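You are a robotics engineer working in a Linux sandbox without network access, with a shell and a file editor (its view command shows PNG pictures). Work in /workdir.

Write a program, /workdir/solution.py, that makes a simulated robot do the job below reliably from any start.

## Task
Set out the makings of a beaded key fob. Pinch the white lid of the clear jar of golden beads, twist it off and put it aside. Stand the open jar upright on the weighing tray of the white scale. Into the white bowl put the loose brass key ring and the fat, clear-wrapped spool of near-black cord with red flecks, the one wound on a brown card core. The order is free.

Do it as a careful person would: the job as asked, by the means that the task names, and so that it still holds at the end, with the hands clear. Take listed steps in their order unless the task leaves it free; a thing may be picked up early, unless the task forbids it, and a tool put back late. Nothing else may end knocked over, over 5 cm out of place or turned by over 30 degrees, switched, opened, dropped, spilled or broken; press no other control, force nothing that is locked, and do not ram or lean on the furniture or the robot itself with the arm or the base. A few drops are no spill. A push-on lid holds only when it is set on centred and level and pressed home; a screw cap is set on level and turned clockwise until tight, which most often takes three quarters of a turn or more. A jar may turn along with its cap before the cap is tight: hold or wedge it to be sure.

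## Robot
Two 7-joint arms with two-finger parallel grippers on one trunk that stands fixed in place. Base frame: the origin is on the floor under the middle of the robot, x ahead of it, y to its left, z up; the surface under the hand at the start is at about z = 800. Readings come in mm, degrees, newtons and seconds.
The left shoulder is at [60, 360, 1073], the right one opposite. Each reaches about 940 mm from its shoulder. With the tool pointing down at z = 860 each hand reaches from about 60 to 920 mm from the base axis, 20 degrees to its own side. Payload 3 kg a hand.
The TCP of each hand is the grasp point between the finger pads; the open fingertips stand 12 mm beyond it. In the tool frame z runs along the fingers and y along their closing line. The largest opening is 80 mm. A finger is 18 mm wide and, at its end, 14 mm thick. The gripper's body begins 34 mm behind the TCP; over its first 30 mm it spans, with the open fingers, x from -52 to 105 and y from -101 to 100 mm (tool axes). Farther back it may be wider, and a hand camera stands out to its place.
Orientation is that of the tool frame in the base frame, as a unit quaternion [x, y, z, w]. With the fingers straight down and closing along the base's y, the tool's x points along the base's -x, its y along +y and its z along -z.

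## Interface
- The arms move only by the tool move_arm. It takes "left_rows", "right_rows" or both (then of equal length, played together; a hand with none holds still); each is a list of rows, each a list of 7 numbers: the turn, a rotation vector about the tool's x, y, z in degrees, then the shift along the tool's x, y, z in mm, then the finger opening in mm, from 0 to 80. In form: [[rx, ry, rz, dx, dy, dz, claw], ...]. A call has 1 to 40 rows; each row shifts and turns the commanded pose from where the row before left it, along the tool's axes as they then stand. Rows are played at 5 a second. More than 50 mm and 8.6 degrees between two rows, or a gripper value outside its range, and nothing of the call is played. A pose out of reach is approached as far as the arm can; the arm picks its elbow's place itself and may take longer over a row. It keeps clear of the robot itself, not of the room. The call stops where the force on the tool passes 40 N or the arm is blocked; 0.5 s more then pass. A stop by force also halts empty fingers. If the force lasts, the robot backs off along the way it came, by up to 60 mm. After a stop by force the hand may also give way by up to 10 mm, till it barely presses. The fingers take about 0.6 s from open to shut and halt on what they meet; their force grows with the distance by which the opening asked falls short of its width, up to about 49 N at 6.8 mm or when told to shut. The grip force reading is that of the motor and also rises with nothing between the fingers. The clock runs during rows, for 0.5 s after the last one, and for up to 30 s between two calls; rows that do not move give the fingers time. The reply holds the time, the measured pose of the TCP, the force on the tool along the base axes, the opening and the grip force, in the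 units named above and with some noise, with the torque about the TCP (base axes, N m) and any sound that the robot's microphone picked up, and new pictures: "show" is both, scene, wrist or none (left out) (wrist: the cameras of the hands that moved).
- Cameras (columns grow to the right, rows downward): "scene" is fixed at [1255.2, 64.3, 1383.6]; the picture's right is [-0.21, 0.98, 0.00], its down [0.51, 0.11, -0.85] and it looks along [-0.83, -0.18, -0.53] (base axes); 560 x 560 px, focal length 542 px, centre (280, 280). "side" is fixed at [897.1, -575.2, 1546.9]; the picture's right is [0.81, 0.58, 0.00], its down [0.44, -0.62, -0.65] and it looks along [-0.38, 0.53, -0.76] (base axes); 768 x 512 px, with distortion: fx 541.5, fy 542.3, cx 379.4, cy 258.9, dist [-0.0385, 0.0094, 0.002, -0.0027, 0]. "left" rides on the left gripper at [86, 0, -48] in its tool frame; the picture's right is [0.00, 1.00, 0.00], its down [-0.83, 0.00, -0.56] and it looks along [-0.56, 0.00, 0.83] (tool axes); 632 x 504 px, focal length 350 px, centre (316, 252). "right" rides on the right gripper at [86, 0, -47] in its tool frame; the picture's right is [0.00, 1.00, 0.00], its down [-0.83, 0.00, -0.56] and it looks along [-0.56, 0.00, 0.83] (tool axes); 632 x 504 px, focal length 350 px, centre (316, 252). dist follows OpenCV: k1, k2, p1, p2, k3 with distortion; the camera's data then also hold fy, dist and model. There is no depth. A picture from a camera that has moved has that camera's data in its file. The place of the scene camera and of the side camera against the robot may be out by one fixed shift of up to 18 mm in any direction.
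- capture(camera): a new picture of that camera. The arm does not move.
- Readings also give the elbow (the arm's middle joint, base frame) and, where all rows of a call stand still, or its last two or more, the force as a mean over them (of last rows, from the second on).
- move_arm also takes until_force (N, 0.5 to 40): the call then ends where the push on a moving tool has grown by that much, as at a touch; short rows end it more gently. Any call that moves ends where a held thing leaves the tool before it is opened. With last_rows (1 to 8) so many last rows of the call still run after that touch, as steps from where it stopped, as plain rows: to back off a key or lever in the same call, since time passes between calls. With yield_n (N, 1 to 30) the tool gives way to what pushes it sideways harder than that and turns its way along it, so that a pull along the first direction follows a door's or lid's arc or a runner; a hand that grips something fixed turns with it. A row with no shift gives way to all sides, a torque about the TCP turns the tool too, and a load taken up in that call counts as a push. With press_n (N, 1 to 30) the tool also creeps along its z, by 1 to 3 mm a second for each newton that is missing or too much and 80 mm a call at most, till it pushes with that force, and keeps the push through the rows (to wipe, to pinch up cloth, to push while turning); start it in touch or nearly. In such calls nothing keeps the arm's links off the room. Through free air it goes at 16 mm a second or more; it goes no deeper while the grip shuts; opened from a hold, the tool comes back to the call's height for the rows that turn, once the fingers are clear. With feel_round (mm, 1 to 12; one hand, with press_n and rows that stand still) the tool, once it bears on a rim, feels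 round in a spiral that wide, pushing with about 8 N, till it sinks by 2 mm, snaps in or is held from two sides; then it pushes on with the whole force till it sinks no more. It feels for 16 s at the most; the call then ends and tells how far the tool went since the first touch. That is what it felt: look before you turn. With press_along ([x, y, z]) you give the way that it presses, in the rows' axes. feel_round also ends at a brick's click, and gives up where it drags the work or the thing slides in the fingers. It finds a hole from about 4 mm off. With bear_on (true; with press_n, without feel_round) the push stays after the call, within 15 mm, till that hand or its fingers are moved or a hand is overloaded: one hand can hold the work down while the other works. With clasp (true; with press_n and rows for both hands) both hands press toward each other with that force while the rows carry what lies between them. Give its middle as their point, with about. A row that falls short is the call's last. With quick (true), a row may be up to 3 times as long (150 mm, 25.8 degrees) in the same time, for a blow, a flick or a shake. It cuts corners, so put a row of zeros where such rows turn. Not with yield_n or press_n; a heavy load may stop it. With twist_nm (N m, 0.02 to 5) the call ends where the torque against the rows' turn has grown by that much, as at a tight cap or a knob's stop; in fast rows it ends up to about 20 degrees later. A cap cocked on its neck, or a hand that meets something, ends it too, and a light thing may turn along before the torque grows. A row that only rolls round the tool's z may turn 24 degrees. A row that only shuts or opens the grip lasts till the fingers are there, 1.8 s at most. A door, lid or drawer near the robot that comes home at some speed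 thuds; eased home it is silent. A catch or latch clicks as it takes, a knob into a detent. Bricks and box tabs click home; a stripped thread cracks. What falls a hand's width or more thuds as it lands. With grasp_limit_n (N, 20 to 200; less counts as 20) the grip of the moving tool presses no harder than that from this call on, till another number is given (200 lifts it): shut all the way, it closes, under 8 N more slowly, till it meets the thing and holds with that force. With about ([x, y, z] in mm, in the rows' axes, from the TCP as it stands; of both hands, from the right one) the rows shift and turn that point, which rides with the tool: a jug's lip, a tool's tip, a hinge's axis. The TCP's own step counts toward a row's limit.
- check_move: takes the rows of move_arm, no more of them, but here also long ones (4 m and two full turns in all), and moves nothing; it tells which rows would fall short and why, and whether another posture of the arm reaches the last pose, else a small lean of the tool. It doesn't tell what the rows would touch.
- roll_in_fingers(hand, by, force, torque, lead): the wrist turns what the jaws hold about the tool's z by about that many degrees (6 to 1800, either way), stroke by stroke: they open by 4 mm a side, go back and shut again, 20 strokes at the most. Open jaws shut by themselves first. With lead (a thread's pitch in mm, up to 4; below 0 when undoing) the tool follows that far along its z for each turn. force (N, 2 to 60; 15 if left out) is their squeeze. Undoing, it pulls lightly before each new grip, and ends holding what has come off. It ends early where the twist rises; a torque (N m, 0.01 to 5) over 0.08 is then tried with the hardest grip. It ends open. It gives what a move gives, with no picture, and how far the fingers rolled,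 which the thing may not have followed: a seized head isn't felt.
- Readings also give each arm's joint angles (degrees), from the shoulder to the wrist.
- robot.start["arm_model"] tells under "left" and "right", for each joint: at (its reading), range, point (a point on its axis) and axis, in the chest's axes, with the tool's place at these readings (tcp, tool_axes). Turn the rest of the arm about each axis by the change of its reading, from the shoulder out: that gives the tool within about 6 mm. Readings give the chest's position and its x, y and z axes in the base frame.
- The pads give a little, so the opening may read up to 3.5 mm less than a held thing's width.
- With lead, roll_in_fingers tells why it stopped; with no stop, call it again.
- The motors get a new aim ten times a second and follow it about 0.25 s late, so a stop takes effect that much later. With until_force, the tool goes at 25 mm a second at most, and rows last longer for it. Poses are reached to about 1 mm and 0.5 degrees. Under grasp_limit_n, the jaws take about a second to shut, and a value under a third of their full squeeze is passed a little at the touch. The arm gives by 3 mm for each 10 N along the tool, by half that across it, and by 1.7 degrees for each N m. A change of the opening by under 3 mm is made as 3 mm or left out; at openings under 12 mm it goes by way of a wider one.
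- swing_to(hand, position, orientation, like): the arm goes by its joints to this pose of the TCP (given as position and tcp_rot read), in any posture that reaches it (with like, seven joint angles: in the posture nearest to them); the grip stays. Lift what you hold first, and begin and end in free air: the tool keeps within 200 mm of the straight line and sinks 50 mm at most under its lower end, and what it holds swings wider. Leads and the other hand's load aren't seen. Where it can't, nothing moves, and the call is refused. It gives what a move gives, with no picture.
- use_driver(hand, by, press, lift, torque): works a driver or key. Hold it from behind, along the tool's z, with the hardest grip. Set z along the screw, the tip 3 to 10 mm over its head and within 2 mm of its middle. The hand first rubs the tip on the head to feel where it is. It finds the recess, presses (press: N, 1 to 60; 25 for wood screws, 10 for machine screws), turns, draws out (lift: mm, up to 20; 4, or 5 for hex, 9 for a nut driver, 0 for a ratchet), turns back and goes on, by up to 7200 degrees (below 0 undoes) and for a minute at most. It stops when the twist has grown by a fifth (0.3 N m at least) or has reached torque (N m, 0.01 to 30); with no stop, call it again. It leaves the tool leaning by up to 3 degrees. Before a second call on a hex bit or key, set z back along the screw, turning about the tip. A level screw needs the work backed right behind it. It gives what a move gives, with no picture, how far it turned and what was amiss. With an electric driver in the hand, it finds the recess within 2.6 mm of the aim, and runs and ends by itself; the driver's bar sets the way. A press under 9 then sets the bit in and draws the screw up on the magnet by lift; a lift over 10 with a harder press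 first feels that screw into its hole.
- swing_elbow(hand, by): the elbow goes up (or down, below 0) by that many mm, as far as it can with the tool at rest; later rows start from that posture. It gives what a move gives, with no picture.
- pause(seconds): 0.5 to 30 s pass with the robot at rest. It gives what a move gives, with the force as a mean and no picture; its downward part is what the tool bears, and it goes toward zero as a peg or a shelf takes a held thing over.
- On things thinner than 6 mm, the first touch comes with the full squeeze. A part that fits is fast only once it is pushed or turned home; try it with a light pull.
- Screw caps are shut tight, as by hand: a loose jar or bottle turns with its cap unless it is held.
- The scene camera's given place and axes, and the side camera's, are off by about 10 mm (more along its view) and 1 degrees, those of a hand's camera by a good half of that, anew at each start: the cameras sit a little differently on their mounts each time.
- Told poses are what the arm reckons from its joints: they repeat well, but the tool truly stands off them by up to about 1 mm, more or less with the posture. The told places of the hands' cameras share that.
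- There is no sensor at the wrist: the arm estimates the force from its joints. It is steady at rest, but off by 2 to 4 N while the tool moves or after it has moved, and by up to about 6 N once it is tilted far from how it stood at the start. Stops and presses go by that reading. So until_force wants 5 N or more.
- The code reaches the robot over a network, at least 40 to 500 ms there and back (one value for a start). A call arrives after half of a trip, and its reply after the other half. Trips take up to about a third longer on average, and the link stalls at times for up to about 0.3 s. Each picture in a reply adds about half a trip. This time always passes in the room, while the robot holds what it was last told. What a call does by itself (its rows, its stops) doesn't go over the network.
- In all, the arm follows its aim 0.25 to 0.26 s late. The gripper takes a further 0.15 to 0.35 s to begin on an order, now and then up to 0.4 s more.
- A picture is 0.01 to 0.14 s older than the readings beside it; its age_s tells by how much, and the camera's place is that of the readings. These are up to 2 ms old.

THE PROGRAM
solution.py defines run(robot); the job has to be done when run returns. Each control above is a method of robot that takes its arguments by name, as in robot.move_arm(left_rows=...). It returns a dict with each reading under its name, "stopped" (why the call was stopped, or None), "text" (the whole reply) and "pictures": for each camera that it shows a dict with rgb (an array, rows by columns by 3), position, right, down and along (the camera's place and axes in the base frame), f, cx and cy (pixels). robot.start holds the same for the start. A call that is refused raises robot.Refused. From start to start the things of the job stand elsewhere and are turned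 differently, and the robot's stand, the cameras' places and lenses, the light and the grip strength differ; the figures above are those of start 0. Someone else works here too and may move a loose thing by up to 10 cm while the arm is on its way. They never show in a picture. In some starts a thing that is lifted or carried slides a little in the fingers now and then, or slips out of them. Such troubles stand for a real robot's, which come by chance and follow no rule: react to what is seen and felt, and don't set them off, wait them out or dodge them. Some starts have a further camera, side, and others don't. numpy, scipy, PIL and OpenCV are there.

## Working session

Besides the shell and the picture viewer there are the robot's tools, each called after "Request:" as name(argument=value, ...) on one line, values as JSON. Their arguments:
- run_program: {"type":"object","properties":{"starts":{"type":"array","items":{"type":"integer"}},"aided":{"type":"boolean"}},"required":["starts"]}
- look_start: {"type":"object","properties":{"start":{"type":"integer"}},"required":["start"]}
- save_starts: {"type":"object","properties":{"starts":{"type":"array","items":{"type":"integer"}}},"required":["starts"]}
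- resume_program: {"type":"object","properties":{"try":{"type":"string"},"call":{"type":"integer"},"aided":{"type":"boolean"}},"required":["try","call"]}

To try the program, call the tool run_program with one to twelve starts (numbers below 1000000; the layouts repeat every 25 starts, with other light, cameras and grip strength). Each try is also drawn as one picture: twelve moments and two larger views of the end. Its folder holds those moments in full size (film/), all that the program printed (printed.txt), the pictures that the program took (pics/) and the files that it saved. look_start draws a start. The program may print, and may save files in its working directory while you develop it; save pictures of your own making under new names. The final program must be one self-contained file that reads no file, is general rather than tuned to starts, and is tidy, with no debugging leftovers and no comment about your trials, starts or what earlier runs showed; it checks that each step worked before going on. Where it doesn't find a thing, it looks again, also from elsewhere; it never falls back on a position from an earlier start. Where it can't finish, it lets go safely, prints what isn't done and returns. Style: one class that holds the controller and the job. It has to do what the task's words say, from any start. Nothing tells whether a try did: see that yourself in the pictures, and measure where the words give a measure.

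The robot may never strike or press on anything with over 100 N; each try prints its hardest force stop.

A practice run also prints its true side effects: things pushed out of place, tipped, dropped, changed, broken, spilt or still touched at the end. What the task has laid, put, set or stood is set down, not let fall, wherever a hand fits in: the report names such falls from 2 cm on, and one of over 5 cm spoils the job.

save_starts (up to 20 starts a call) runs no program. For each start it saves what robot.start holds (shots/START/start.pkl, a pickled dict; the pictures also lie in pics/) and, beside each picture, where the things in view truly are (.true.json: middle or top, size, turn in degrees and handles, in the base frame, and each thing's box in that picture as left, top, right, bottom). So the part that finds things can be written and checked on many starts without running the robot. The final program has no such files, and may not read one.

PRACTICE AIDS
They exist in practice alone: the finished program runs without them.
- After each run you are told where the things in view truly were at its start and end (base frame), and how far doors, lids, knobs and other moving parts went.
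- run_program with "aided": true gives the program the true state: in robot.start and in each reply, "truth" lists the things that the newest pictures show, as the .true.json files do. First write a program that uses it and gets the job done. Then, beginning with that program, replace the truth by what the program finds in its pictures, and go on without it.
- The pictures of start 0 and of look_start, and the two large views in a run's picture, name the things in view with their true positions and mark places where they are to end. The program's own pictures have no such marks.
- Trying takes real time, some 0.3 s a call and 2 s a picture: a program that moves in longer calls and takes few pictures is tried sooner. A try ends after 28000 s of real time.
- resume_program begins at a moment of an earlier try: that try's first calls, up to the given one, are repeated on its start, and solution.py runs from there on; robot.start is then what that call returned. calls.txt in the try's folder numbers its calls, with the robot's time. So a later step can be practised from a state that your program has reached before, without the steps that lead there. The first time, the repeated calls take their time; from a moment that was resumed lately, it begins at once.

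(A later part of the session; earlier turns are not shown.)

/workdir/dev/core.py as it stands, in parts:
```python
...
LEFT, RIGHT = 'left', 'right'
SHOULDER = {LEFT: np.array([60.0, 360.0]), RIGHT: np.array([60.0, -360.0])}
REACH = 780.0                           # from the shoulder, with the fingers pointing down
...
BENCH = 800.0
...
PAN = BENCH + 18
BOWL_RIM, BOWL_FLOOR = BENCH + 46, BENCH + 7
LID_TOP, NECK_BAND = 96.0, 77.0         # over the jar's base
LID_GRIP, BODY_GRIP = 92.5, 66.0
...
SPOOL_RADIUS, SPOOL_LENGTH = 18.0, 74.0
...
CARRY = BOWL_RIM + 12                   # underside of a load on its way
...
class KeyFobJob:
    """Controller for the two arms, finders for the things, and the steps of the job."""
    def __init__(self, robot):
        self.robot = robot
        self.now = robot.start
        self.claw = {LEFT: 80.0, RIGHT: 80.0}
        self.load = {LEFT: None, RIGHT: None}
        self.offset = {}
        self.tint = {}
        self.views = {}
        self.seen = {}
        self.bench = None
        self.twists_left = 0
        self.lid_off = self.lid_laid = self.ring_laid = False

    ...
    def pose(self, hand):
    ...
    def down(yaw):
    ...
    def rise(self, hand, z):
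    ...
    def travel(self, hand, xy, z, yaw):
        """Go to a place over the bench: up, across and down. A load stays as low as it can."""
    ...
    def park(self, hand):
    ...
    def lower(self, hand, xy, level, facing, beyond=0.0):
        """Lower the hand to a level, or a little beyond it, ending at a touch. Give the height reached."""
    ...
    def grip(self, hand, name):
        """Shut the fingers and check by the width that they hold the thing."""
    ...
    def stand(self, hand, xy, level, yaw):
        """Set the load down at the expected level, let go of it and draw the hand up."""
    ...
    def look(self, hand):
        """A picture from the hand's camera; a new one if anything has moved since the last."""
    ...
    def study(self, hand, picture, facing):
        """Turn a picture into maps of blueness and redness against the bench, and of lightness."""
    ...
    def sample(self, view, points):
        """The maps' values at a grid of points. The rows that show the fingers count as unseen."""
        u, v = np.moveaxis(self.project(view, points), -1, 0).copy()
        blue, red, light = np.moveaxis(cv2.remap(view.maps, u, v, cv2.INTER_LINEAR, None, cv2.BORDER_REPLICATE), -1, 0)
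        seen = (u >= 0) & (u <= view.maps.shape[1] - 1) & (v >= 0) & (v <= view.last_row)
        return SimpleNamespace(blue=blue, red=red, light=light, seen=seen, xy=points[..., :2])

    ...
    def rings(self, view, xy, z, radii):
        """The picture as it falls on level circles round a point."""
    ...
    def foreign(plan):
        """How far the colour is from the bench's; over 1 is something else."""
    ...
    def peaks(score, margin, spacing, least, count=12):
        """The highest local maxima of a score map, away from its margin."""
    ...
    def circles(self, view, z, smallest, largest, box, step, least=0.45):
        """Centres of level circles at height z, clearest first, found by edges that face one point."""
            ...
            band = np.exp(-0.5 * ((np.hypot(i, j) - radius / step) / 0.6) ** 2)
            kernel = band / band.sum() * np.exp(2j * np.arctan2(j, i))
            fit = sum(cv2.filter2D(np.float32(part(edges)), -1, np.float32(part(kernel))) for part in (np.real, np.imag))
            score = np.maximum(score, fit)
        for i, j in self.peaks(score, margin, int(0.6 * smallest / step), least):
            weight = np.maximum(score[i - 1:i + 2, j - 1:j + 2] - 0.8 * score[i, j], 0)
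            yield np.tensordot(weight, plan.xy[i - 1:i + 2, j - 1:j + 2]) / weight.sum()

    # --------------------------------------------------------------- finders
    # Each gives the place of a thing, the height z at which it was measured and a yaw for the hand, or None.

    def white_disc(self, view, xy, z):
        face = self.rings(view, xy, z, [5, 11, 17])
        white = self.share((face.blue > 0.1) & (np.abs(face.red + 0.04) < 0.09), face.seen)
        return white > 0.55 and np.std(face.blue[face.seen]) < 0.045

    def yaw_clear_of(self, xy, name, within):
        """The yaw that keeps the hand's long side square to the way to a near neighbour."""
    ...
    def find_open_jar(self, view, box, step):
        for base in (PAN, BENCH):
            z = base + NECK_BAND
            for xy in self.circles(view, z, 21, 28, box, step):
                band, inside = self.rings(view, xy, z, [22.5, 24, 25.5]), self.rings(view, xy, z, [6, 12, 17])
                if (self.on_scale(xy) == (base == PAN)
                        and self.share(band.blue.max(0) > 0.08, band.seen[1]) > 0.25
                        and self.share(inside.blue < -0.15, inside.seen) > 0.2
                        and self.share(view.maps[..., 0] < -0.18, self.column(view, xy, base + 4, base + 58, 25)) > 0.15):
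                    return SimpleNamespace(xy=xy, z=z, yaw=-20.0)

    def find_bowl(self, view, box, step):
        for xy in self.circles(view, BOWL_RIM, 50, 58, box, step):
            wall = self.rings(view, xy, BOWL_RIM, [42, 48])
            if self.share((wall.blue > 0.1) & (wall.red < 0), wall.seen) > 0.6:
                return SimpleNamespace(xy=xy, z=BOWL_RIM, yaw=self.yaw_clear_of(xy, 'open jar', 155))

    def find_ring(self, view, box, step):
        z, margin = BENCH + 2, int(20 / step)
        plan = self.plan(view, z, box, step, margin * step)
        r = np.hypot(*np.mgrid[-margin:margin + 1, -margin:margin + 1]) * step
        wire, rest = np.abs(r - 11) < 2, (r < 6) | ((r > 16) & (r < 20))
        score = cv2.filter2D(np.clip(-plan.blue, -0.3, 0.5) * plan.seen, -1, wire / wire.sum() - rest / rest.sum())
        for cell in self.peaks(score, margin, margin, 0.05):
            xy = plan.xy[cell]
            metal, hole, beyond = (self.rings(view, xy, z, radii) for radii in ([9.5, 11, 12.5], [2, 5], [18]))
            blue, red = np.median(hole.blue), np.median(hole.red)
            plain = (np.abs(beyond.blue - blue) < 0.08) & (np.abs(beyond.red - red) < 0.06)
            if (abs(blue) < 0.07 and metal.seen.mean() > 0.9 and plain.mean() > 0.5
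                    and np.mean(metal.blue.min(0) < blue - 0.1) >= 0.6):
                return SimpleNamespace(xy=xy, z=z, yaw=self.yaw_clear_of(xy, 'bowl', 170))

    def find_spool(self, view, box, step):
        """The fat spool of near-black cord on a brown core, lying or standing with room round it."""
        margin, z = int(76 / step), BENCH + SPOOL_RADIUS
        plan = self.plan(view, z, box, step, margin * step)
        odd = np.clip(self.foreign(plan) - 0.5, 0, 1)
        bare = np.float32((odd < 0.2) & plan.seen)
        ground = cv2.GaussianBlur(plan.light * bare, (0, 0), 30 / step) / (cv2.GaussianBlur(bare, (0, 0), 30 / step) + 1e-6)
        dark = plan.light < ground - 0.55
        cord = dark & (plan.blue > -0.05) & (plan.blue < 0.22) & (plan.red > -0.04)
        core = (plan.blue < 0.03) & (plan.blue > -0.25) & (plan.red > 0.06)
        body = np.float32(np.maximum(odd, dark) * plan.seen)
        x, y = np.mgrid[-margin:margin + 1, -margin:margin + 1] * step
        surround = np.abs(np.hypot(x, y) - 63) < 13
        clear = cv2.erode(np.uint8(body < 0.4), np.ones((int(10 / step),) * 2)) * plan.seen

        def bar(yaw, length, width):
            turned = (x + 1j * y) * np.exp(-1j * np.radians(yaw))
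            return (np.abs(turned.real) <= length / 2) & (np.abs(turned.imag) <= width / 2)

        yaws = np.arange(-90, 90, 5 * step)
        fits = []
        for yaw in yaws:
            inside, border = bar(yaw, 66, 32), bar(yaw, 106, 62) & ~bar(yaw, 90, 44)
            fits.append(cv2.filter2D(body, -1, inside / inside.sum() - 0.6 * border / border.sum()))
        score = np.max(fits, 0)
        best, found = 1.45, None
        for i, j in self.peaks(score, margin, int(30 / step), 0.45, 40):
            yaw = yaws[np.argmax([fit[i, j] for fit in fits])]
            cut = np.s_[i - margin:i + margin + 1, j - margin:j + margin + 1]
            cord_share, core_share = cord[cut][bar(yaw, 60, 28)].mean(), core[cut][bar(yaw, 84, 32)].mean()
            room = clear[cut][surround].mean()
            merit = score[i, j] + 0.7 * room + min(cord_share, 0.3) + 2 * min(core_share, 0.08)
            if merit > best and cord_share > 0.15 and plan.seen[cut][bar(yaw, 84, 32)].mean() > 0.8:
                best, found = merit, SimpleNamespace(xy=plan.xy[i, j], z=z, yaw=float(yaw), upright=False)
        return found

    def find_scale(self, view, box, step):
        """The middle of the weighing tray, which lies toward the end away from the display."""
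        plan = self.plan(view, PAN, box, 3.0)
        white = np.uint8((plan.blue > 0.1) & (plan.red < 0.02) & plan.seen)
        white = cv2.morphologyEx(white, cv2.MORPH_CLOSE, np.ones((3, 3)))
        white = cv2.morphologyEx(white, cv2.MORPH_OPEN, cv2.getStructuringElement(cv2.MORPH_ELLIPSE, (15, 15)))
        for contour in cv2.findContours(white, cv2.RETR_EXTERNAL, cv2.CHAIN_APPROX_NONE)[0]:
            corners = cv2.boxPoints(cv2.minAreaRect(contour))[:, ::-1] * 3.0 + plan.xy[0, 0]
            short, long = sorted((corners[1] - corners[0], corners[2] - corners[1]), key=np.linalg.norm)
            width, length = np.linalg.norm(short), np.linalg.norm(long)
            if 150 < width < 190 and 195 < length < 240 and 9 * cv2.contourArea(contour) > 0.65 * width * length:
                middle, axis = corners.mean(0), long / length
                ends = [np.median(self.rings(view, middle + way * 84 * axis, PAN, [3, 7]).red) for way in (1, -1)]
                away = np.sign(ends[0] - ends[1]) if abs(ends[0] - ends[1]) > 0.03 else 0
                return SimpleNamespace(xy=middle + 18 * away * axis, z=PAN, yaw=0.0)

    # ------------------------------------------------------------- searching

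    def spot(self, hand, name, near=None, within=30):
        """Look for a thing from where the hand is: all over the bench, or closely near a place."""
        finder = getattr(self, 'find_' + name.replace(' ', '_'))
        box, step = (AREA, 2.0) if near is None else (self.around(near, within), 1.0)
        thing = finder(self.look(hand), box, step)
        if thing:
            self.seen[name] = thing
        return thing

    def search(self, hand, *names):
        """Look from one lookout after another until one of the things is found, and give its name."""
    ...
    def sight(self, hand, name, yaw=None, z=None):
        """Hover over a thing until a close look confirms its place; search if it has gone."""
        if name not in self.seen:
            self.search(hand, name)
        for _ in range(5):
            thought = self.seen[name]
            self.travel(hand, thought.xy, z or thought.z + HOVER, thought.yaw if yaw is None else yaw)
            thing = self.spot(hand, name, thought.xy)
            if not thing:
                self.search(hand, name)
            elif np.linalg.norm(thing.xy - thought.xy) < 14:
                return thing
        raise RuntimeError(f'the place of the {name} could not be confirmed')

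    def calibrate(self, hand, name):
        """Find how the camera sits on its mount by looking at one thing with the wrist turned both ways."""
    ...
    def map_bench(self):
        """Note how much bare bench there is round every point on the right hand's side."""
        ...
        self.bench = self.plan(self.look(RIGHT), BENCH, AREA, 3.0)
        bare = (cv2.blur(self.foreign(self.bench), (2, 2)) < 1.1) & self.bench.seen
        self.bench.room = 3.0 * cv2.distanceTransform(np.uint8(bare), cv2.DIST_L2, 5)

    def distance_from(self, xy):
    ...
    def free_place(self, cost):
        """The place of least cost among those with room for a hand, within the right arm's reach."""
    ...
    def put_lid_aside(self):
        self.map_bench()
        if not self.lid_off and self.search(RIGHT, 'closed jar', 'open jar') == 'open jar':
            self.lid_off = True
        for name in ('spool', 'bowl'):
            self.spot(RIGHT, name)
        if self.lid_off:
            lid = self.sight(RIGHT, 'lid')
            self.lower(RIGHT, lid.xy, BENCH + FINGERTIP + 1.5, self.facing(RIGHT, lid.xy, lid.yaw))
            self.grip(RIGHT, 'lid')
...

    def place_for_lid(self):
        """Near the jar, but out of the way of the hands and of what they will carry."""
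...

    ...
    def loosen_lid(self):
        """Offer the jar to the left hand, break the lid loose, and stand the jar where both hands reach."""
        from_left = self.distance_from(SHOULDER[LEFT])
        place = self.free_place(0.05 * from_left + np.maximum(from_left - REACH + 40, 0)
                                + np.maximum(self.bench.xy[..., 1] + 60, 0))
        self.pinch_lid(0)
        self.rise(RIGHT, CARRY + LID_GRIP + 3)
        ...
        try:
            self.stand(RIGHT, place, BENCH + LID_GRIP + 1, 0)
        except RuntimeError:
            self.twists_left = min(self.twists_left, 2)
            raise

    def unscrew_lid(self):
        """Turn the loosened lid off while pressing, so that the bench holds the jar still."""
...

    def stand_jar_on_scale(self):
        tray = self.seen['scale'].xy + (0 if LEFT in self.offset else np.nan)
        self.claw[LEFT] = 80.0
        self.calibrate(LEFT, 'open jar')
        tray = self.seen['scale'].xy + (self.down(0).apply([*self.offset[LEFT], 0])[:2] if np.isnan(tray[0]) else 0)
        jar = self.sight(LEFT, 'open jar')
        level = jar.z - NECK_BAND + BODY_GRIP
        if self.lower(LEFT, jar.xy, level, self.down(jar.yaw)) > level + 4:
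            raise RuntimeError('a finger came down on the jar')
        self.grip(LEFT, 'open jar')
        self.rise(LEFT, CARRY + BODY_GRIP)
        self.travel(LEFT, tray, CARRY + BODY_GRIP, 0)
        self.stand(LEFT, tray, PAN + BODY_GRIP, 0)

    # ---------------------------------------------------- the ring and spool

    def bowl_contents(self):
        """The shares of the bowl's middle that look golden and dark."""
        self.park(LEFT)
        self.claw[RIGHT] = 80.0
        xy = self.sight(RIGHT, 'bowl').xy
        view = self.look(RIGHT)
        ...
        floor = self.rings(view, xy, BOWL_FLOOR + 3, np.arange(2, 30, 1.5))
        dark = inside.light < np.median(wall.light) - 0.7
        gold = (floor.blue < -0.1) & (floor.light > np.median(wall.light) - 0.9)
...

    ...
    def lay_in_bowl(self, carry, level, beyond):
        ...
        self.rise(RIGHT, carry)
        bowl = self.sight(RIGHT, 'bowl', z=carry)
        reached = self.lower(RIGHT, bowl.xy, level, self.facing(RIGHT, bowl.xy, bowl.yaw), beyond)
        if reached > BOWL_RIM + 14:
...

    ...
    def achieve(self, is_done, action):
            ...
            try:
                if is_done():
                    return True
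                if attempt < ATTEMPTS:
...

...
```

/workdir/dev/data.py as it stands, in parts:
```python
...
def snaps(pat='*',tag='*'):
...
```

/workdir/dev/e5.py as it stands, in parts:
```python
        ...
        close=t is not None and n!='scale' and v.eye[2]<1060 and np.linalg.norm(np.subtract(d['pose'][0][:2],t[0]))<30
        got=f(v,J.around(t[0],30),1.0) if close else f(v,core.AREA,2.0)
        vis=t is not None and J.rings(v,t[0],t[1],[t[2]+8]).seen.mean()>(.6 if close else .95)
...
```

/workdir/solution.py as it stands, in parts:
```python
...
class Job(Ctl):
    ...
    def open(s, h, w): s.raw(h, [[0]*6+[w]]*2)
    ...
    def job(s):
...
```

```bash
cd /workdir/dev; python3 - <<'E'
import re
s=open('core.py').read()
def rep(a,b,n=1):
    global s
    assert s.count(a)>=1,a
    s=s.replace(a,b)
a=s.index("    # --------------------------------------------------------------- finders"); b=s.index("    # ------------------------------------------------------------- searching")
fin=s[a:b]
fin=fin.replace("return SimpleNamespace(","yield SimpleNamespace(")
fin=fin.replace("# Each gives the place of a thing, the height z at which it was measured and a yaw for the hand, or None.","# Each yields likely sightings, best first: the place xy, the height z to hover over and a yaw for the hand.")
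s=s[:a]+fin+s[b:]
rep("band.seen[1]) > 0.25","band.seen[1]) > 0.42"); rep("inside.seen) > 0.2\n","inside.seen) > 0.25\n"); rep("base + 58, 25)) > 0.15","base + 58, 25)) > 0.2")
rep("for xy in self.circles(view, BOWL_RIM, 50, 58, box, step):","for xy in self.circles(view, BOWL_RIM, 50, 58, box, step, 0.25 * step):")
rep("""            if (abs(blue) < 0.07 and metal.seen.mean() > 0.9 and plain.mean() > 0.5
                    and np.mean(metal.blue.min(0) < blue - 0.1) >= 0.6):""","""            empty = np.std(hole.light) < 0.15 and np.median(hole.light) > np.median(beyond.light) - 0.28
            if (abs(blue) < 0.09 and metal.seen.mean() > 0.9 and plain.mean() > 0.5 and empty
                    and np.mean(metal.blue.min(0) < blue - 0.1) >= 0.6):""")
a=s.index("    def find_spool("); b=s.index("    def find_scale(")
s=s[:a]+'''    def find_spool(self, view, box, step):
        """The fat spool of near-black cord on a brown core. Less is asked of one near where it was last."""
        lying = sorted(self.lying_spools(view, box, step), key=lambda spool: -spool.merit)
        yield from (spool for spool in lying if spool.merit > 1.65)
        if 'spool' in self.seen:
            others = [*self.standing_spools(view, box, step), *(spool for spool in lying if spool.merit > 1.2)]
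            yield from (spool for spool in others if np.linalg.norm(spool.xy - self.seen['spool'].xy) < 100)

    def standing_spools(self, view, box, step):
        top = BENCH + SPOOL_LENGTH
        for xy in self.circles(view, top, 12, 18, box, step, 0.4):
            hole, beyond = self.rings(view, xy, top, [3, 6, 9]), self.rings(view, xy, top, [28])
            if np.median(hole.light) < np.median(beyond.light) - 0.5 and hole.seen.all():
                yield SimpleNamespace(xy=xy, z=top, yaw=self.yaw_clear_of(xy, 'bowl', 0), upright=True)

    def lying_spools(self, view, box, step):
        """Bars of the spool's size, rated by their cord, their core and the bare bench round them."""
        margin = int(76 / step)
        plan = self.plan(view, BENCH + SPOOL_RADIUS, box, step, margin * step)
        odd = np.clip(self.foreign(plan) - 0.5, 0, 1)
        bare = np.float32((odd < 0.2) & plan.seen)
        lit, weight = (cv2.GaussianBlur(layer, (0, 0), 30 / step) for layer in (plan.light * bare, bare))
        dark = plan.light < lit / (weight + 1e-6) - 0.55
        cord = dark & (plan.blue > -0.05) & (plan.blue < 0.22) & (plan.red > -0.04)
        core = (plan.blue < 0.03) & (plan.blue > -0.25) & (plan.red > 0.06)
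        body = np.float32(np.maximum(odd, dark) * plan.seen)
        clear = cv2.erode(np.uint8(body < 0.4), np.ones((int(10 / step),) * 2)) * plan.seen
        x, y = np.mgrid[-margin:margin + 1, -margin:margin + 1] * step

        def bar(yaw, length, width):
            turned = (x + 1j * y) * np.exp(-1j * np.radians(yaw))
            return (np.abs(turned.real) <= length / 2) & (np.abs(turned.imag) <= width / 2)

        yaws = np.arange(-90, 90, 5 * step)
        fits = []
        for yaw in yaws:
            inside, border = bar(yaw, 66, 32), bar(yaw, 106, 62) & ~bar(yaw, 90, 44)
            fits.append(cv2.filter2D(body, -1, inside / inside.sum() - 0.6 * border / border.sum()))
        score = np.max(fits, 0)
        for i, j in self.peaks(score, margin, int(30 / step), 0.45, 40):
            yaw = float(yaws[np.argmax([fit[i, j] for fit in fits])])
            cut = np.s_[i - margin:i + margin + 1, j - margin:j + margin + 1]
            cord_share, core_share = cord[cut][bar(yaw, 60, 28)].mean(), core[cut][bar(yaw, 84, 32)].mean()
            room = clear[cut][np.abs(np.hypot(x, y) - 63) < 13].mean()
            merit = score[i, j] + 0.7 * room + min(cord_share, 0.3) + 2 * min(core_share, 0.08)
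            if cord_share > 0.15 and plan.seen[cut][bar(yaw, 84, 32)].mean() > 0.8:
                yield SimpleNamespace(xy=plan.xy[i, j], z=BENCH + 2 * SPOOL_RADIUS, yaw=yaw, upright=False, merit=merit)

'''+s[b:]
rep("""        thing = finder(self.look(hand), box, step)
        if thing:
            self.seen[name] = thing
        return thing
""","""        for thing in finder(self.look(hand), box, step):
            if not any(other == name and np.linalg.norm(thing.xy - xy) < 20 for other, xy in self.mistakes):
                self.seen[name] = thing
                return thing
        return None
""")
rep("""            if not thing:
                self.search(hand, name)
""","""            if not thing:
                self.mistakes.append((name, thought.xy))
                self.search(hand, name)
""")
rep("        self.seen = {}\n","        self.seen = {}\n        self.mistakes = []\n")
rep("""            try:
                if is_done():""","""            self.mistakes.clear()
            try:
                if is_done():""")
rep("self.lid_off = self.lid_laid = self.ring_laid = False","self.lid_laid = self.ring_laid = False")
rep("""        if not self.lid_off and self.search(RIGHT, 'closed jar', 'open jar') == 'open jar':
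            self.lid_off = True
""","""        lid_is_off = self.search(RIGHT, 'closed jar', 'open jar') == 'open jar'
""")
rep("        if self.lid_off:\n","        if lid_is_off:\n"); rep("        self.lid_off = True\n","")
rep("""        from_left = self.distance_from(SHOULDER[LEFT])
        place = self.free_place(0.05 * from_left + np.maximum(from_left - REACH + 40, 0)
                                + np.maximum(self.bench.xy[..., 1] + 60, 0))
""","        place = self.place_for_jar()\n")
rep("""    def place_for_lid(self):""",'''    def place_for_jar(self):
        """Where both hands reach it."""
        from_left = self.distance_from(SHOULDER[LEFT])
        return self.free_place(0.05 * from_left + np.maximum(from_left - REACH + 40, 0)
                               + np.maximum(self.bench.xy[..., 1] + 60, 0))

    def place_for_lid(self):''')
rep("""        try:
            self.stand(RIGHT, place, BENCH + LID_GRIP + 1, 0)
        except RuntimeError:
            self.twists_left = min(self.twists_left, 2)
            raise
""","        self.stand(RIGHT, place, BENCH + LID_GRIP + 1, 0)\n")
a=s.index("    def stand_jar_on_scale("); b=s.index("    # ---------------------------------------------------- the ring and spool")
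s=s[:a]+'''    def stand_jar_on_scale(self):
        if 'open jar' in self.seen and np.linalg.norm(self.seen['open jar'].xy - SHOULDER[LEFT]) > REACH:
            self.park(LEFT)
            self.map_bench()
            self.carry_jar(RIGHT, self.place_for_jar(), BENCH)
            self.park(RIGHT)
        self.carry_jar(LEFT, self.seen['scale'].xy, PAN)

    def carry_jar(self, hand, place, surface):
        self.claw[hand] = 80.0
        self.calibrate(hand, 'open jar')
        jar = self.sight(hand, 'open jar')
        level = jar.z - NECK_BAND + BODY_GRIP
        if self.lower(hand, jar.xy, level, self.down(jar.yaw)) > level + 4:
            raise RuntimeError('a finger came down on the jar')
        self.grip(hand, 'open jar')
        self.rise(hand, CARRY + BODY_GRIP)
        self.travel(hand, place, CARRY + BODY_GRIP, 0)
        self.stand(hand, place, surface + BODY_GRIP, 0)

'''+s[b:]
rep("""        bowl = self.sight(RIGHT, 'bowl', z=carry)
""","""        before, bowl = self.seen['bowl'], self.sight(RIGHT, 'bowl', z=carry)
        if np.linalg.norm(bowl.xy - before.xy) < 10:
            bowl = self.seen['bowl'] = before
""")
rep("let_go","clear_hands")
rep("from where the hand is: all","from where the hand is: all")
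open('core.py','w').write(s)
E
sed -i 's/got=f(v,J.around(t\[0\],30),1.0) if close else f(v,core.AREA,2.0)/got=next(f(v,J.around(t[0],30),1.0) if close else f(v,core.AREA,2.0),None)/' e5.py
cat > wrap.py <<'E'


# ---- development wrapper (logging only)
import pickle, builtins, time, traceback
_log = open('log.txt', 'a', buffering=1)
def _say(*a): _log.write(' '.join(str(x) for x in a) + '\n')
def print(*a):
    _say('PRINT', *a); builtins.print(*a)
class _Proxy:
    def __init__(s, robot): s.r = robot; s.start = robot.start; s.Refused = robot.Refused; s.n = 0; s.calls = 0; s.job = None
    def move_arm(s, **k):
        rep = s.r.move_arm(**k); s.calls += 1
        h = 'left' if 'left_rows' in k else 'right'
        e = (Rotation.from_quat(rep[h + '_tcp_rot']) * Rotation.from_quat([0, 1, 0, 0])).as_euler('xyz', degrees=True)
        who = [f.name for f in traceback.extract_stack()[:-2]][-3:]
        _say('#%d %.1f' % (s.calls, rep['t']), h[0], '.'.join(who), len(k[h + '_rows']), rep[h + '_position'], np.round(e).astype(int).tolist(), 'F', rep[h + '_wrist_force'], 'o', rep[h + '_opening'], rep[h + '_grip_force'], (rep['stopped'] or '')[:90])
        return rep
    def capture(s, camera):
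        rep = s.r.capture(camera=camera); s.calls += 1; s.n += 1
        p, R = s.job.pose(camera)
        pic = dict(rep['pictures'][camera]); pic['rgb'] = cv2.imencode('.png', pic['rgb'])[1]
        pickle.dump(dict(pic=pic, cam=camera, pose=(p, R.as_matrix()), offset=s.job.offset.get(camera), tint=s.job.tint.get(camera), seen=dict(s.job.seen), load=s.job.load[camera] and s.job.load[camera].name), open('view_%03d.pkl' % s.calls, 'wb'))
        _say('#%d look' % s.calls, camera[0])
        return rep
def _traced(name):
    f = getattr(KeyFobJob, name)
    def g(self, *a, **k):
        out = f(self, *a, **k)
        show = {q: (np.round(v, 2).tolist() if not isinstance(v, bool) else v) for q, v in vars(out).items()} if isinstance(out, SimpleNamespace) else out
        _say('     ', name, [x for x in a if isinstance(x, str)], '->', show, np.round(self.offset.get(a[0], 0), 1) if name == 'calibrate' else '')
        return out
    setattr(KeyFobJob, name, g)
for _n in ('spot', 'calibrate', 'free_place', 'bowl_contents'): _traced(_n)
def run(robot):
    np.set_printoptions(suppress=True, precision=3)
    proxy = _Proxy(robot); job = proxy.job = KeyFobJob(proxy)
    globals().get('_main', KeyFobJob.run)(job)
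E
cat > build.sh <<'E'
cat /workdir/dev/core.py /workdir/dev/wrap.py $1 > /workdir/solution.py
E
sh build.sh
(python3 e5.py 'closed jar,open jar,lid') > /tmp/o1 2>&1 & (python3 e5.py bowl,ring,spool) > /tmp/o2 2>&1; wait; cat /tmp/o1 /tmp/o2
python3 - <<'E'
from data import *
import core, cv2
from types import SimpleNamespace as NS
from scipy.spatial.transform import Rotation as Rot
run=None; ims=[]
for d in snaps('00[78]*'):
    if d['run']!=run: J=core.KeyFobJob(NS(start={})); run=d['run']
    if d['tag'] not in('survey','bowl','ringin','spoolin'): continue
    v=J.study(d['cam'],d['pic'],Rot.identity()); J.look=lambda h:v; J.park=J.travel=lambda *a:0
    if d['tag']=='survey':
        if d['cam']=='right':
            J.map_bench(); W=J.place_for_jar(); J.seen['open jar']=NS(xy=W); J.spot('right','spool'); J.spot('right','bowl'); L=J.place_for_lid()
            im=cv2.applyColorMap(np.uint8(np.clip(J.bench.room*3,0,255)),cv2.COLORMAP_VIRIDIS)
            for p,c in((W,(0,0,255)),(L,(255,255,255))): cv2.circle(im,(int((p[1]+620)/3),int((p[0]-420)/3)),9,c,1)
            ims.append(cv2.resize(im[:,:290],None,fx=2,fy=2))
        continue
    J.seen['bowl']=NS(xy=np.array(d['truth']['bead bowl']['centre'][:2]))
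    J.sight=lambda h,n:J.spot(h,n,J.seen[n].xy)
    print(d['name'],np.round(J.bowl_contents(),3))
while len(ims)%3: ims.append(ims[0]*0)
cv2.imwrite('/tmp/a.png',np.vstack([np.hstack(ims[i:i+3]) for i in range(0,len(ims),3)]))
E
```

```text
closed jar ok 74 err [ 6.15 14.51 18.6 ] 
  FN [] 
  FP []
open jar ok 42 err [ 4.45 11.87 14.3 ] 
  FN [] 
  FP []
lid ok 33 err [ 5.9 10.3 10.3] 
  FN [] 
  FP []
bowl ok 106 err [ 6.7  17.18 22.8 ] 
  FN [] 
  FP [('008/13:001lsurvey', [-60.0, -194.0])]
ring ok 119 err [ 6.3  13.95 18.  ] 
  FN ['s5l', 's12r', 's24l', 's34l', '007/0:015rlidoff2', '008/6:005rlid'] 
  FP []
spool ok 66 err [ 9.2  17.77 20.6 ] 
  FN ['008/1:034rspool', '008/20:034rspool'] 
  FP []
007/0:026rbowl [0. 0.]
007/0:032rringin [0.079 0.049]
007/0:039rspoolin [0.054 0.303]
008/1:026rbowl [0. 0.]
008/1:032rringin [0.12  0.014]
008/1:039rspoolin [0.05  0.158]
008/13:026rbowl [0. 0.]
008/13:032rringin [0.096 0.049]
008/13:039rspoolin [0.039 0.267]
008/20:026rbowl [0. 0.]
008/20:032rringin [0.091 0.023]
008/20:039rspoolin [0.037 0.302]
008/5:026rbowl [0. 0.]
008/5:032rringin [0.101 0.036]
008/5:039rspoolin [0.053 0.261]
008/6:026rbowl [0. 0.]
008/6:032rringin [0.118 0.005]
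008/6:039rspoolin [0.094 0.006]
008/8:026rbowl [0. 0.]
008/8:032rringin [0.117 0.028]
008/8:039rspoolin [0.111 0.026]
```

View /tmp/a.png

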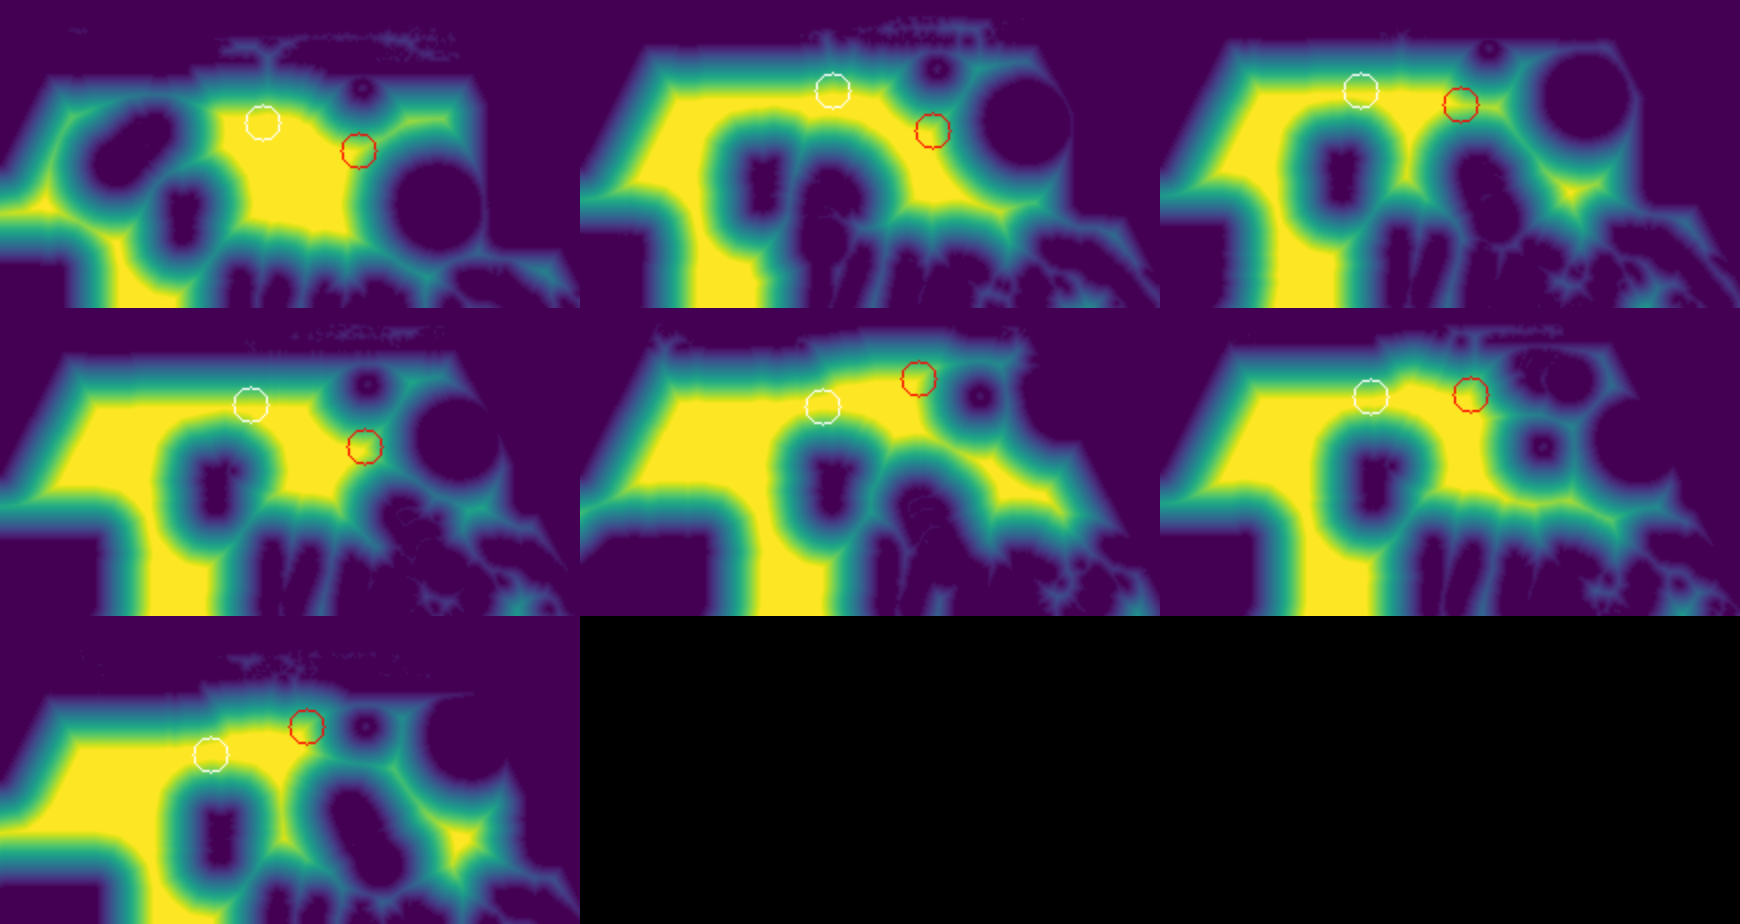

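```bash
cd /workdir/dev; python3 - <<'E'
s=open('core.py').read()
s=s.replace("""        bare = (cv2.blur(self.foreign(self.bench), (2, 2)) < 1.1) & self.bench.seen
""","""        steps = cv2.morphologyEx(cv2.medianBlur(self.bench.light.copy(), 3), cv2.MORPH_GRADIENT, np.ones((3, 3)))
        bare = (cv2.blur(self.foreign(self.bench), (2, 2)) < 1.1) & (steps < 0.2) & self.bench.seen
""")
s=s.replace("dark = inside.light < np.median(wall.light) - 0.7","dark = (inside.light < np.median(wall.light) - 0.6) & (inside.blue > -0.15)")
open('core.py','w').write(s)
E
sh build.sh
python3 - <<'E'
from data import *
import core, cv2
from types import SimpleNamespace as NS
from scipy.spatial.transform import Rotation as Rot
run=None; ims=[]
for d in snaps('00[78]*'):
    if d['run']!=run: J=core.KeyFobJob(NS(start={})); run=d['run']
    if d['tag'] not in('survey','ringin','spoolin'): continue
    v=J.study(d['cam'],d['pic'],Rot.identity()); J.look=lambda h:v; J.park=J.travel=lambda *a:0
    if d['tag']=='survey':
        if d['cam']=='right':
            J.map_bench(); W=J.place_for_jar(); J.seen['open jar']=NS(xy=W); J.spot('right','spool'); J.spot('right','bowl'); L=J.place_for_lid()
            print(W-d['truth']['bench scale']['centre'][:2],L-d['truth']['bench scale']['centre'][:2])
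            im=cv2.applyColorMap(np.uint8(np.clip(J.bench.room*3,0,255)),cv2.COLORMAP_VIRIDIS)
            for p,c in((W,(0,0,255)),(L,(255,255,255))): cv2.circle(im,(int((p[1]+620)/3),int((p[0]-420)/3)),9,c,1)
            ims.append(im[:,:290])
        continue
    J.seen['bowl']=NS(xy=np.array(d['truth']['bead bowl']['centre'][:2]))
    J.sight=lambda h,n:J.spot(h,n,J.seen[n].xy)
    print(d['name'],np.round(J.bowl_contents(),3))
while len(ims)%4: ims.append(ims[0]*0)
cv2.imwrite('/tmp/a.png',np.vstack([np.hstack(ims[i:i+4]) for i in range(0,len(ims),4)]))
E
```

```text
[ -24. -294.] [ -42. -444.]
007/0:032rringin [0.079 0.06 ]
007/0:039rspoolin [0.054 0.385]
[   2. -294.] [ -40. -477.]
008/1:032rringin [0.12 0.  ]
008/1:039rspoolin [0.05 0.21]
[ -40. -366.] [ -55. -516.]
008/13:032rringin [0.096 0.018]
008/13:039rspoolin [0.039 0.33 ]
[  14. -329.] [ -40. -476.]
008/20:032rringin [0.091 0.001]
008/20:039rspoolin [0.037 0.408]
[ -49. -412.] [  47. -295.]
008/5:032rringin [0.101 0.014]
008/5:039rspoolin [0.053 0.327]
[ -55. -398.] [ -55. -569.]
008/6:032rringin [0.118 0.   ]
008/6:039rspoolin [0.094 0.   ]
[ -60. -386.] [ -36. -584.]
008/8:032rringin [0.117 0.004]
008/8:039rspoolin [0.111 0.001]
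```

View /tmp/a.png

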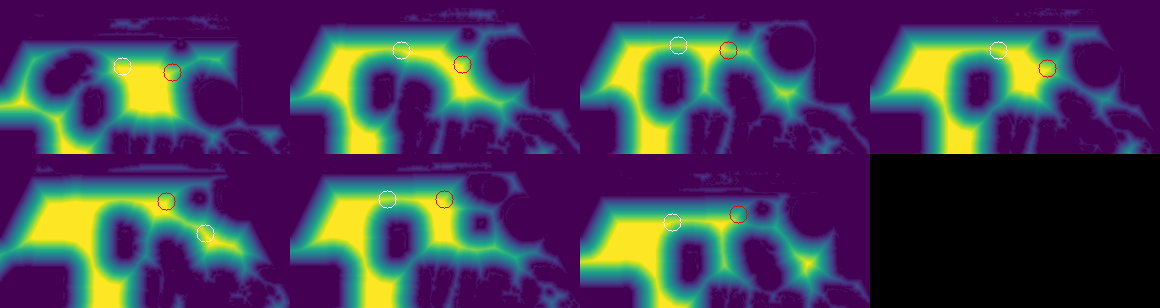

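Request:
run_program(starts=[49,45,56])

```text
start 49: the program ran to its end; ended at 275 s after 120 calls; force stops 0; side effects: none; picture: runs/009_start49/film.png
truly, at the start (base frame, mm): bead jar middle [604.0, -269.0, 846.0], turned 140.0 degrees; wrapped red and teal spool middle [711.0, -281.0, 818.0], turned -90.0 degrees; bead bowl top [672.0, 48.0, 807.0], turned 167.0 degrees; brass key ring middle [663.0, -31.0, 802.0], turned 98.0 degrees; bench scale pan top [678.0, 240.0, 818.0], turned -90.0 degrees; bead jar lid middle [604.0, -269.0, 889.0], turned 140.0 degrees; bench scale tare button middle [574.0, 185.0, 819.0], slid to -0.0 (shut 0.0, open 2.0); bench scale middle [660.0, 240.0, 809.0], turned -90.0 degrees; bead bowl middle [672.0, 48.0, 823.0], turned 167.0 degrees; wrapped lilac spool middle [827.0, 142.0, 814.0], turned 174.0 degrees; wrapped coral spool middle [838.0, 186.0, 814.0], turned 72.0 degrees; iceland blue cord spool middle [903.0, -2.0, 922.0], turned -90.0 degrees; sea blue cord spool middle [932.0, -3.0, 956.0], turned -90.0 degrees; wrapped ivory spool middle [854.0, 294.0, 814.0], turned 46.0 degrees; prussian blue cord spool middle [903.0, -32.0, 922.0], turned -90.0 degrees; wave blue cord spool middle [932.0, -32.0, 956.0], turned -90.0 degrees
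truly, at the end (base frame, mm): bead jar middle [675.0, 243.0, 864.0], turned 51.0 degrees; wrapped red and teal spool middle [656.0, 57.0, 834.0], turned -83.0 degrees; bead bowl top [674.0, 49.0, 807.0], turned 166.0 degrees; brass key ring middle [673.0, 49.0, 809.0], turned 12.0 degrees; bench scale pan top [678.0, 240.0, 818.0], turned -90.0 degrees; bead jar lid middle [612.0, -387.0, 807.0], turned -111.0 degrees; order card middle [620.0, 670.0, 800.0], turned -94.0 degrees; bench scale tare button middle [574.0, 185.0, 819.0], slid to -0.0 (shut 0.0, open 2.0); bench scale middle [660.0, 240.0, 809.0], turned -90.0 degrees
truly, parts that move: bench scale tare button slides from 0 (shut) to 2 (open) mm: -0 at the start, -0 to -0 on the way, -0 at the end; mailing box lid turns from 0 (shut) to 115 (open) degrees: -0 at the start, -0 to -0 on the way, -0 at the end
Trouble: the fingers closed to 0 mm, which is not the spool.
Done: the lid twisted off and put aside
Done: the open jar on the scale
Done: the key ring in the bowl
Done: the spool in the bowl

start 45: the program ran to its end; ended at 211 s after 125 calls; force stops 1, the hardest at 40 N; side effects: none; picture: runs/009_start45/film.png
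truly, at the start (base frame, mm): bead jar middle [727.0, -8.0, 846.0], turned -93.0 degrees; wrapped red and teal spool middle [661.0, -281.0, 818.0], turned -90.0 degrees; bead bowl top [594.0, 47.0, 807.0], turned -52.0 degrees; brass key ring middle [527.0, -60.0, 802.0], turned 47.0 degrees; bench scale pan top [628.0, 240.0, 818.0], turned -90.0 degrees; bench scale tare button middle [524.0, 185.0, 819.0], slid to -0.0 (shut 0.0, open 2.0); bead jar lid middle [727.0, -8.0, 889.0], turned -93.0 degrees; bench scale middle [610.0, 240.0, 809.0], turned -90.0 degrees; bead bowl middle [594.0, 47.0, 823.0], turned -52.0 degrees; jade blue cord spool middle [853.0, -91.0, 922.0], turned -90.0 degrees; whale-fall blue cord spool middle [853.0, -61.0, 922.0], turned -90.0 degrees; kraft sample tray middle [870.0, -70.0, 944.0], turned -90.0 degrees; moonlight blue cord spool middle [882.0, -62.0, 956.0], turned -90.0 degrees; prussian blue cord spool middle [853.0, -32.0, 922.0], turned -90.0 degrees; wave blue cord spool middle [882.0, -32.0, 956.0], turned -90.0 degrees; iceland blue cord spool middle [853.0, -2.0, 922.0], turned -90.0 degrees
truly, at the end (base frame, mm): bead jar middle [634.0, 235.0, 864.0], turned 170.0 degrees; wrapped red and teal spool middle [575.0, 52.0, 833.0], turned -81.0 degrees; bead bowl top [592.0, 48.0, 807.0], turned -51.0 degrees; brass key ring middle [589.0, 47.0, 809.0], turned -10.0 degrees; bench scale pan top [628.0, 240.0, 818.0], turned -90.0 degrees; order card middle [570.0, 670.0, 800.0], turned -94.0 degrees; bench scale middle [610.0, 240.0, 809.0], turned -90.0 degrees; bench scale tare button middle [524.0, 185.0, 819.0], slid to -0.0 (shut 0.0, open 2.0); bead jar lid middle [560.0, -226.0, 807.0], turned 17.0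 degrees; sponge middle [570.0, -750.0, 816.0]
truly, parts that move: bench scale tare button slides from 0 (shut) to 2 (open) mm: -0 at the start, -0 to -0 on the way, -0 at the end; mailing box lid turns from 0 (shut) to 115 (open) degrees: -0 at the start, -0 to -0 on the way, -0 at the end
Trouble: the open jar is not to be seen.
Done: the lid twisted off and put aside
Done: the open jar on the scale
Done: the key ring in the bowl
Done: the spool in the bowl

start 56: the program ran to its end; ended at 310 s after 180 calls; force stops 0; side effects: none; picture: runs/009_start56/film.png
truly, at the start (base frame, mm): bead jar middle [513.0, -59.0, 846.0], turned -40.0 degrees; wrapped red and teal spool middle [661.0, -281.0, 818.0], turned -90.0 degrees; bead bowl top [605.0, 64.0, 807.0], turned 163.0 degrees; brass key ring middle [633.0, -42.0, 802.0], turned -85.0 degrees; bench scale pan top [628.0, 240.0, 818.0], turned -90.0 degrees; bead jar lid middle [513.0, -59.0, 889.0], turned -40.0 degrees; bench scale middle [610.0, 240.0, 809.0], turned -90.0 degrees; bench scale tare button middle [524.0, 185.0, 819.0], slid to -0.0 (shut 0.0, open 2.0); wrapped coral spool middle [788.0, 186.0, 814.0], turned 72.0 degrees; wrapped lilac spool middle [777.0, 141.0, 814.0], turned 174.0 degrees; wrapped ivory spool middle [804.0, 293.0, 814.0], turned 46.0 degrees; bead bowl middle [605.0, 64.0, 823.0], turned 163.0 degrees; blue cord cone middle [855.0, 350.0, 862.0], turned -90.0 degrees; blossom twin pack middle [835.0, 239.0, 814.0], turned -52.0 degrees; empty bobbin middle [785.0, 395.0, 822.0], turned 110.0 degrees; jade blue cord spool middle [853.0, -91.0, 922.0], turned -90.0 degrees
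truly, at the end (base frame, mm): bead jar middle [623.0, 244.0, 864.0], turned -135.0 degrees; wrapped red and teal spool middle [586.0, 75.0, 836.0], turned -84.0 degrees; bead bowl top [605.0, 64.0, 807.0], turned 163.0 degrees; brass key ring middle [603.0, 64.0, 809.0], turned 170.0 degrees; bench scale pan top [628.0, 240.0, 818.0], turned -90.0 degrees; bead jar lid middle [566.0, -352.0, 807.0], turned 70.0 degrees; order card middle [570.0, 670.0, 800.0], turned -94.0 degrees; bench scale middle [610.0, 240.0, 809.0], turned -90.0 degrees; bench scale tare button middle [524.0, 185.0, 819.0], slid to -0.0 (shut 0.0, open 2.0); sponge middle [570.0, -750.0, 816.0]
truly, parts that move: bench scale tare button slides from 0 (shut) to 2 (open) mm: -0 at the start, -0 to -0 on the way, -0 at the end; mailing box lid turns from 0 (shut) to 115 (open) degrees: -0 at the start, -0 to -0 on the way, -0 at the end
Trouble: the open jar is not to be seen.
Trouble: the open jar is not to be seen.
Trouble: the open jar is not to be seen.
Trouble: the open jar is not to be seen.
Done: the lid twisted off and put aside
Done: the open jar on the scale
Done: the key ring in the bowl
Done: the spool in the bowl
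```

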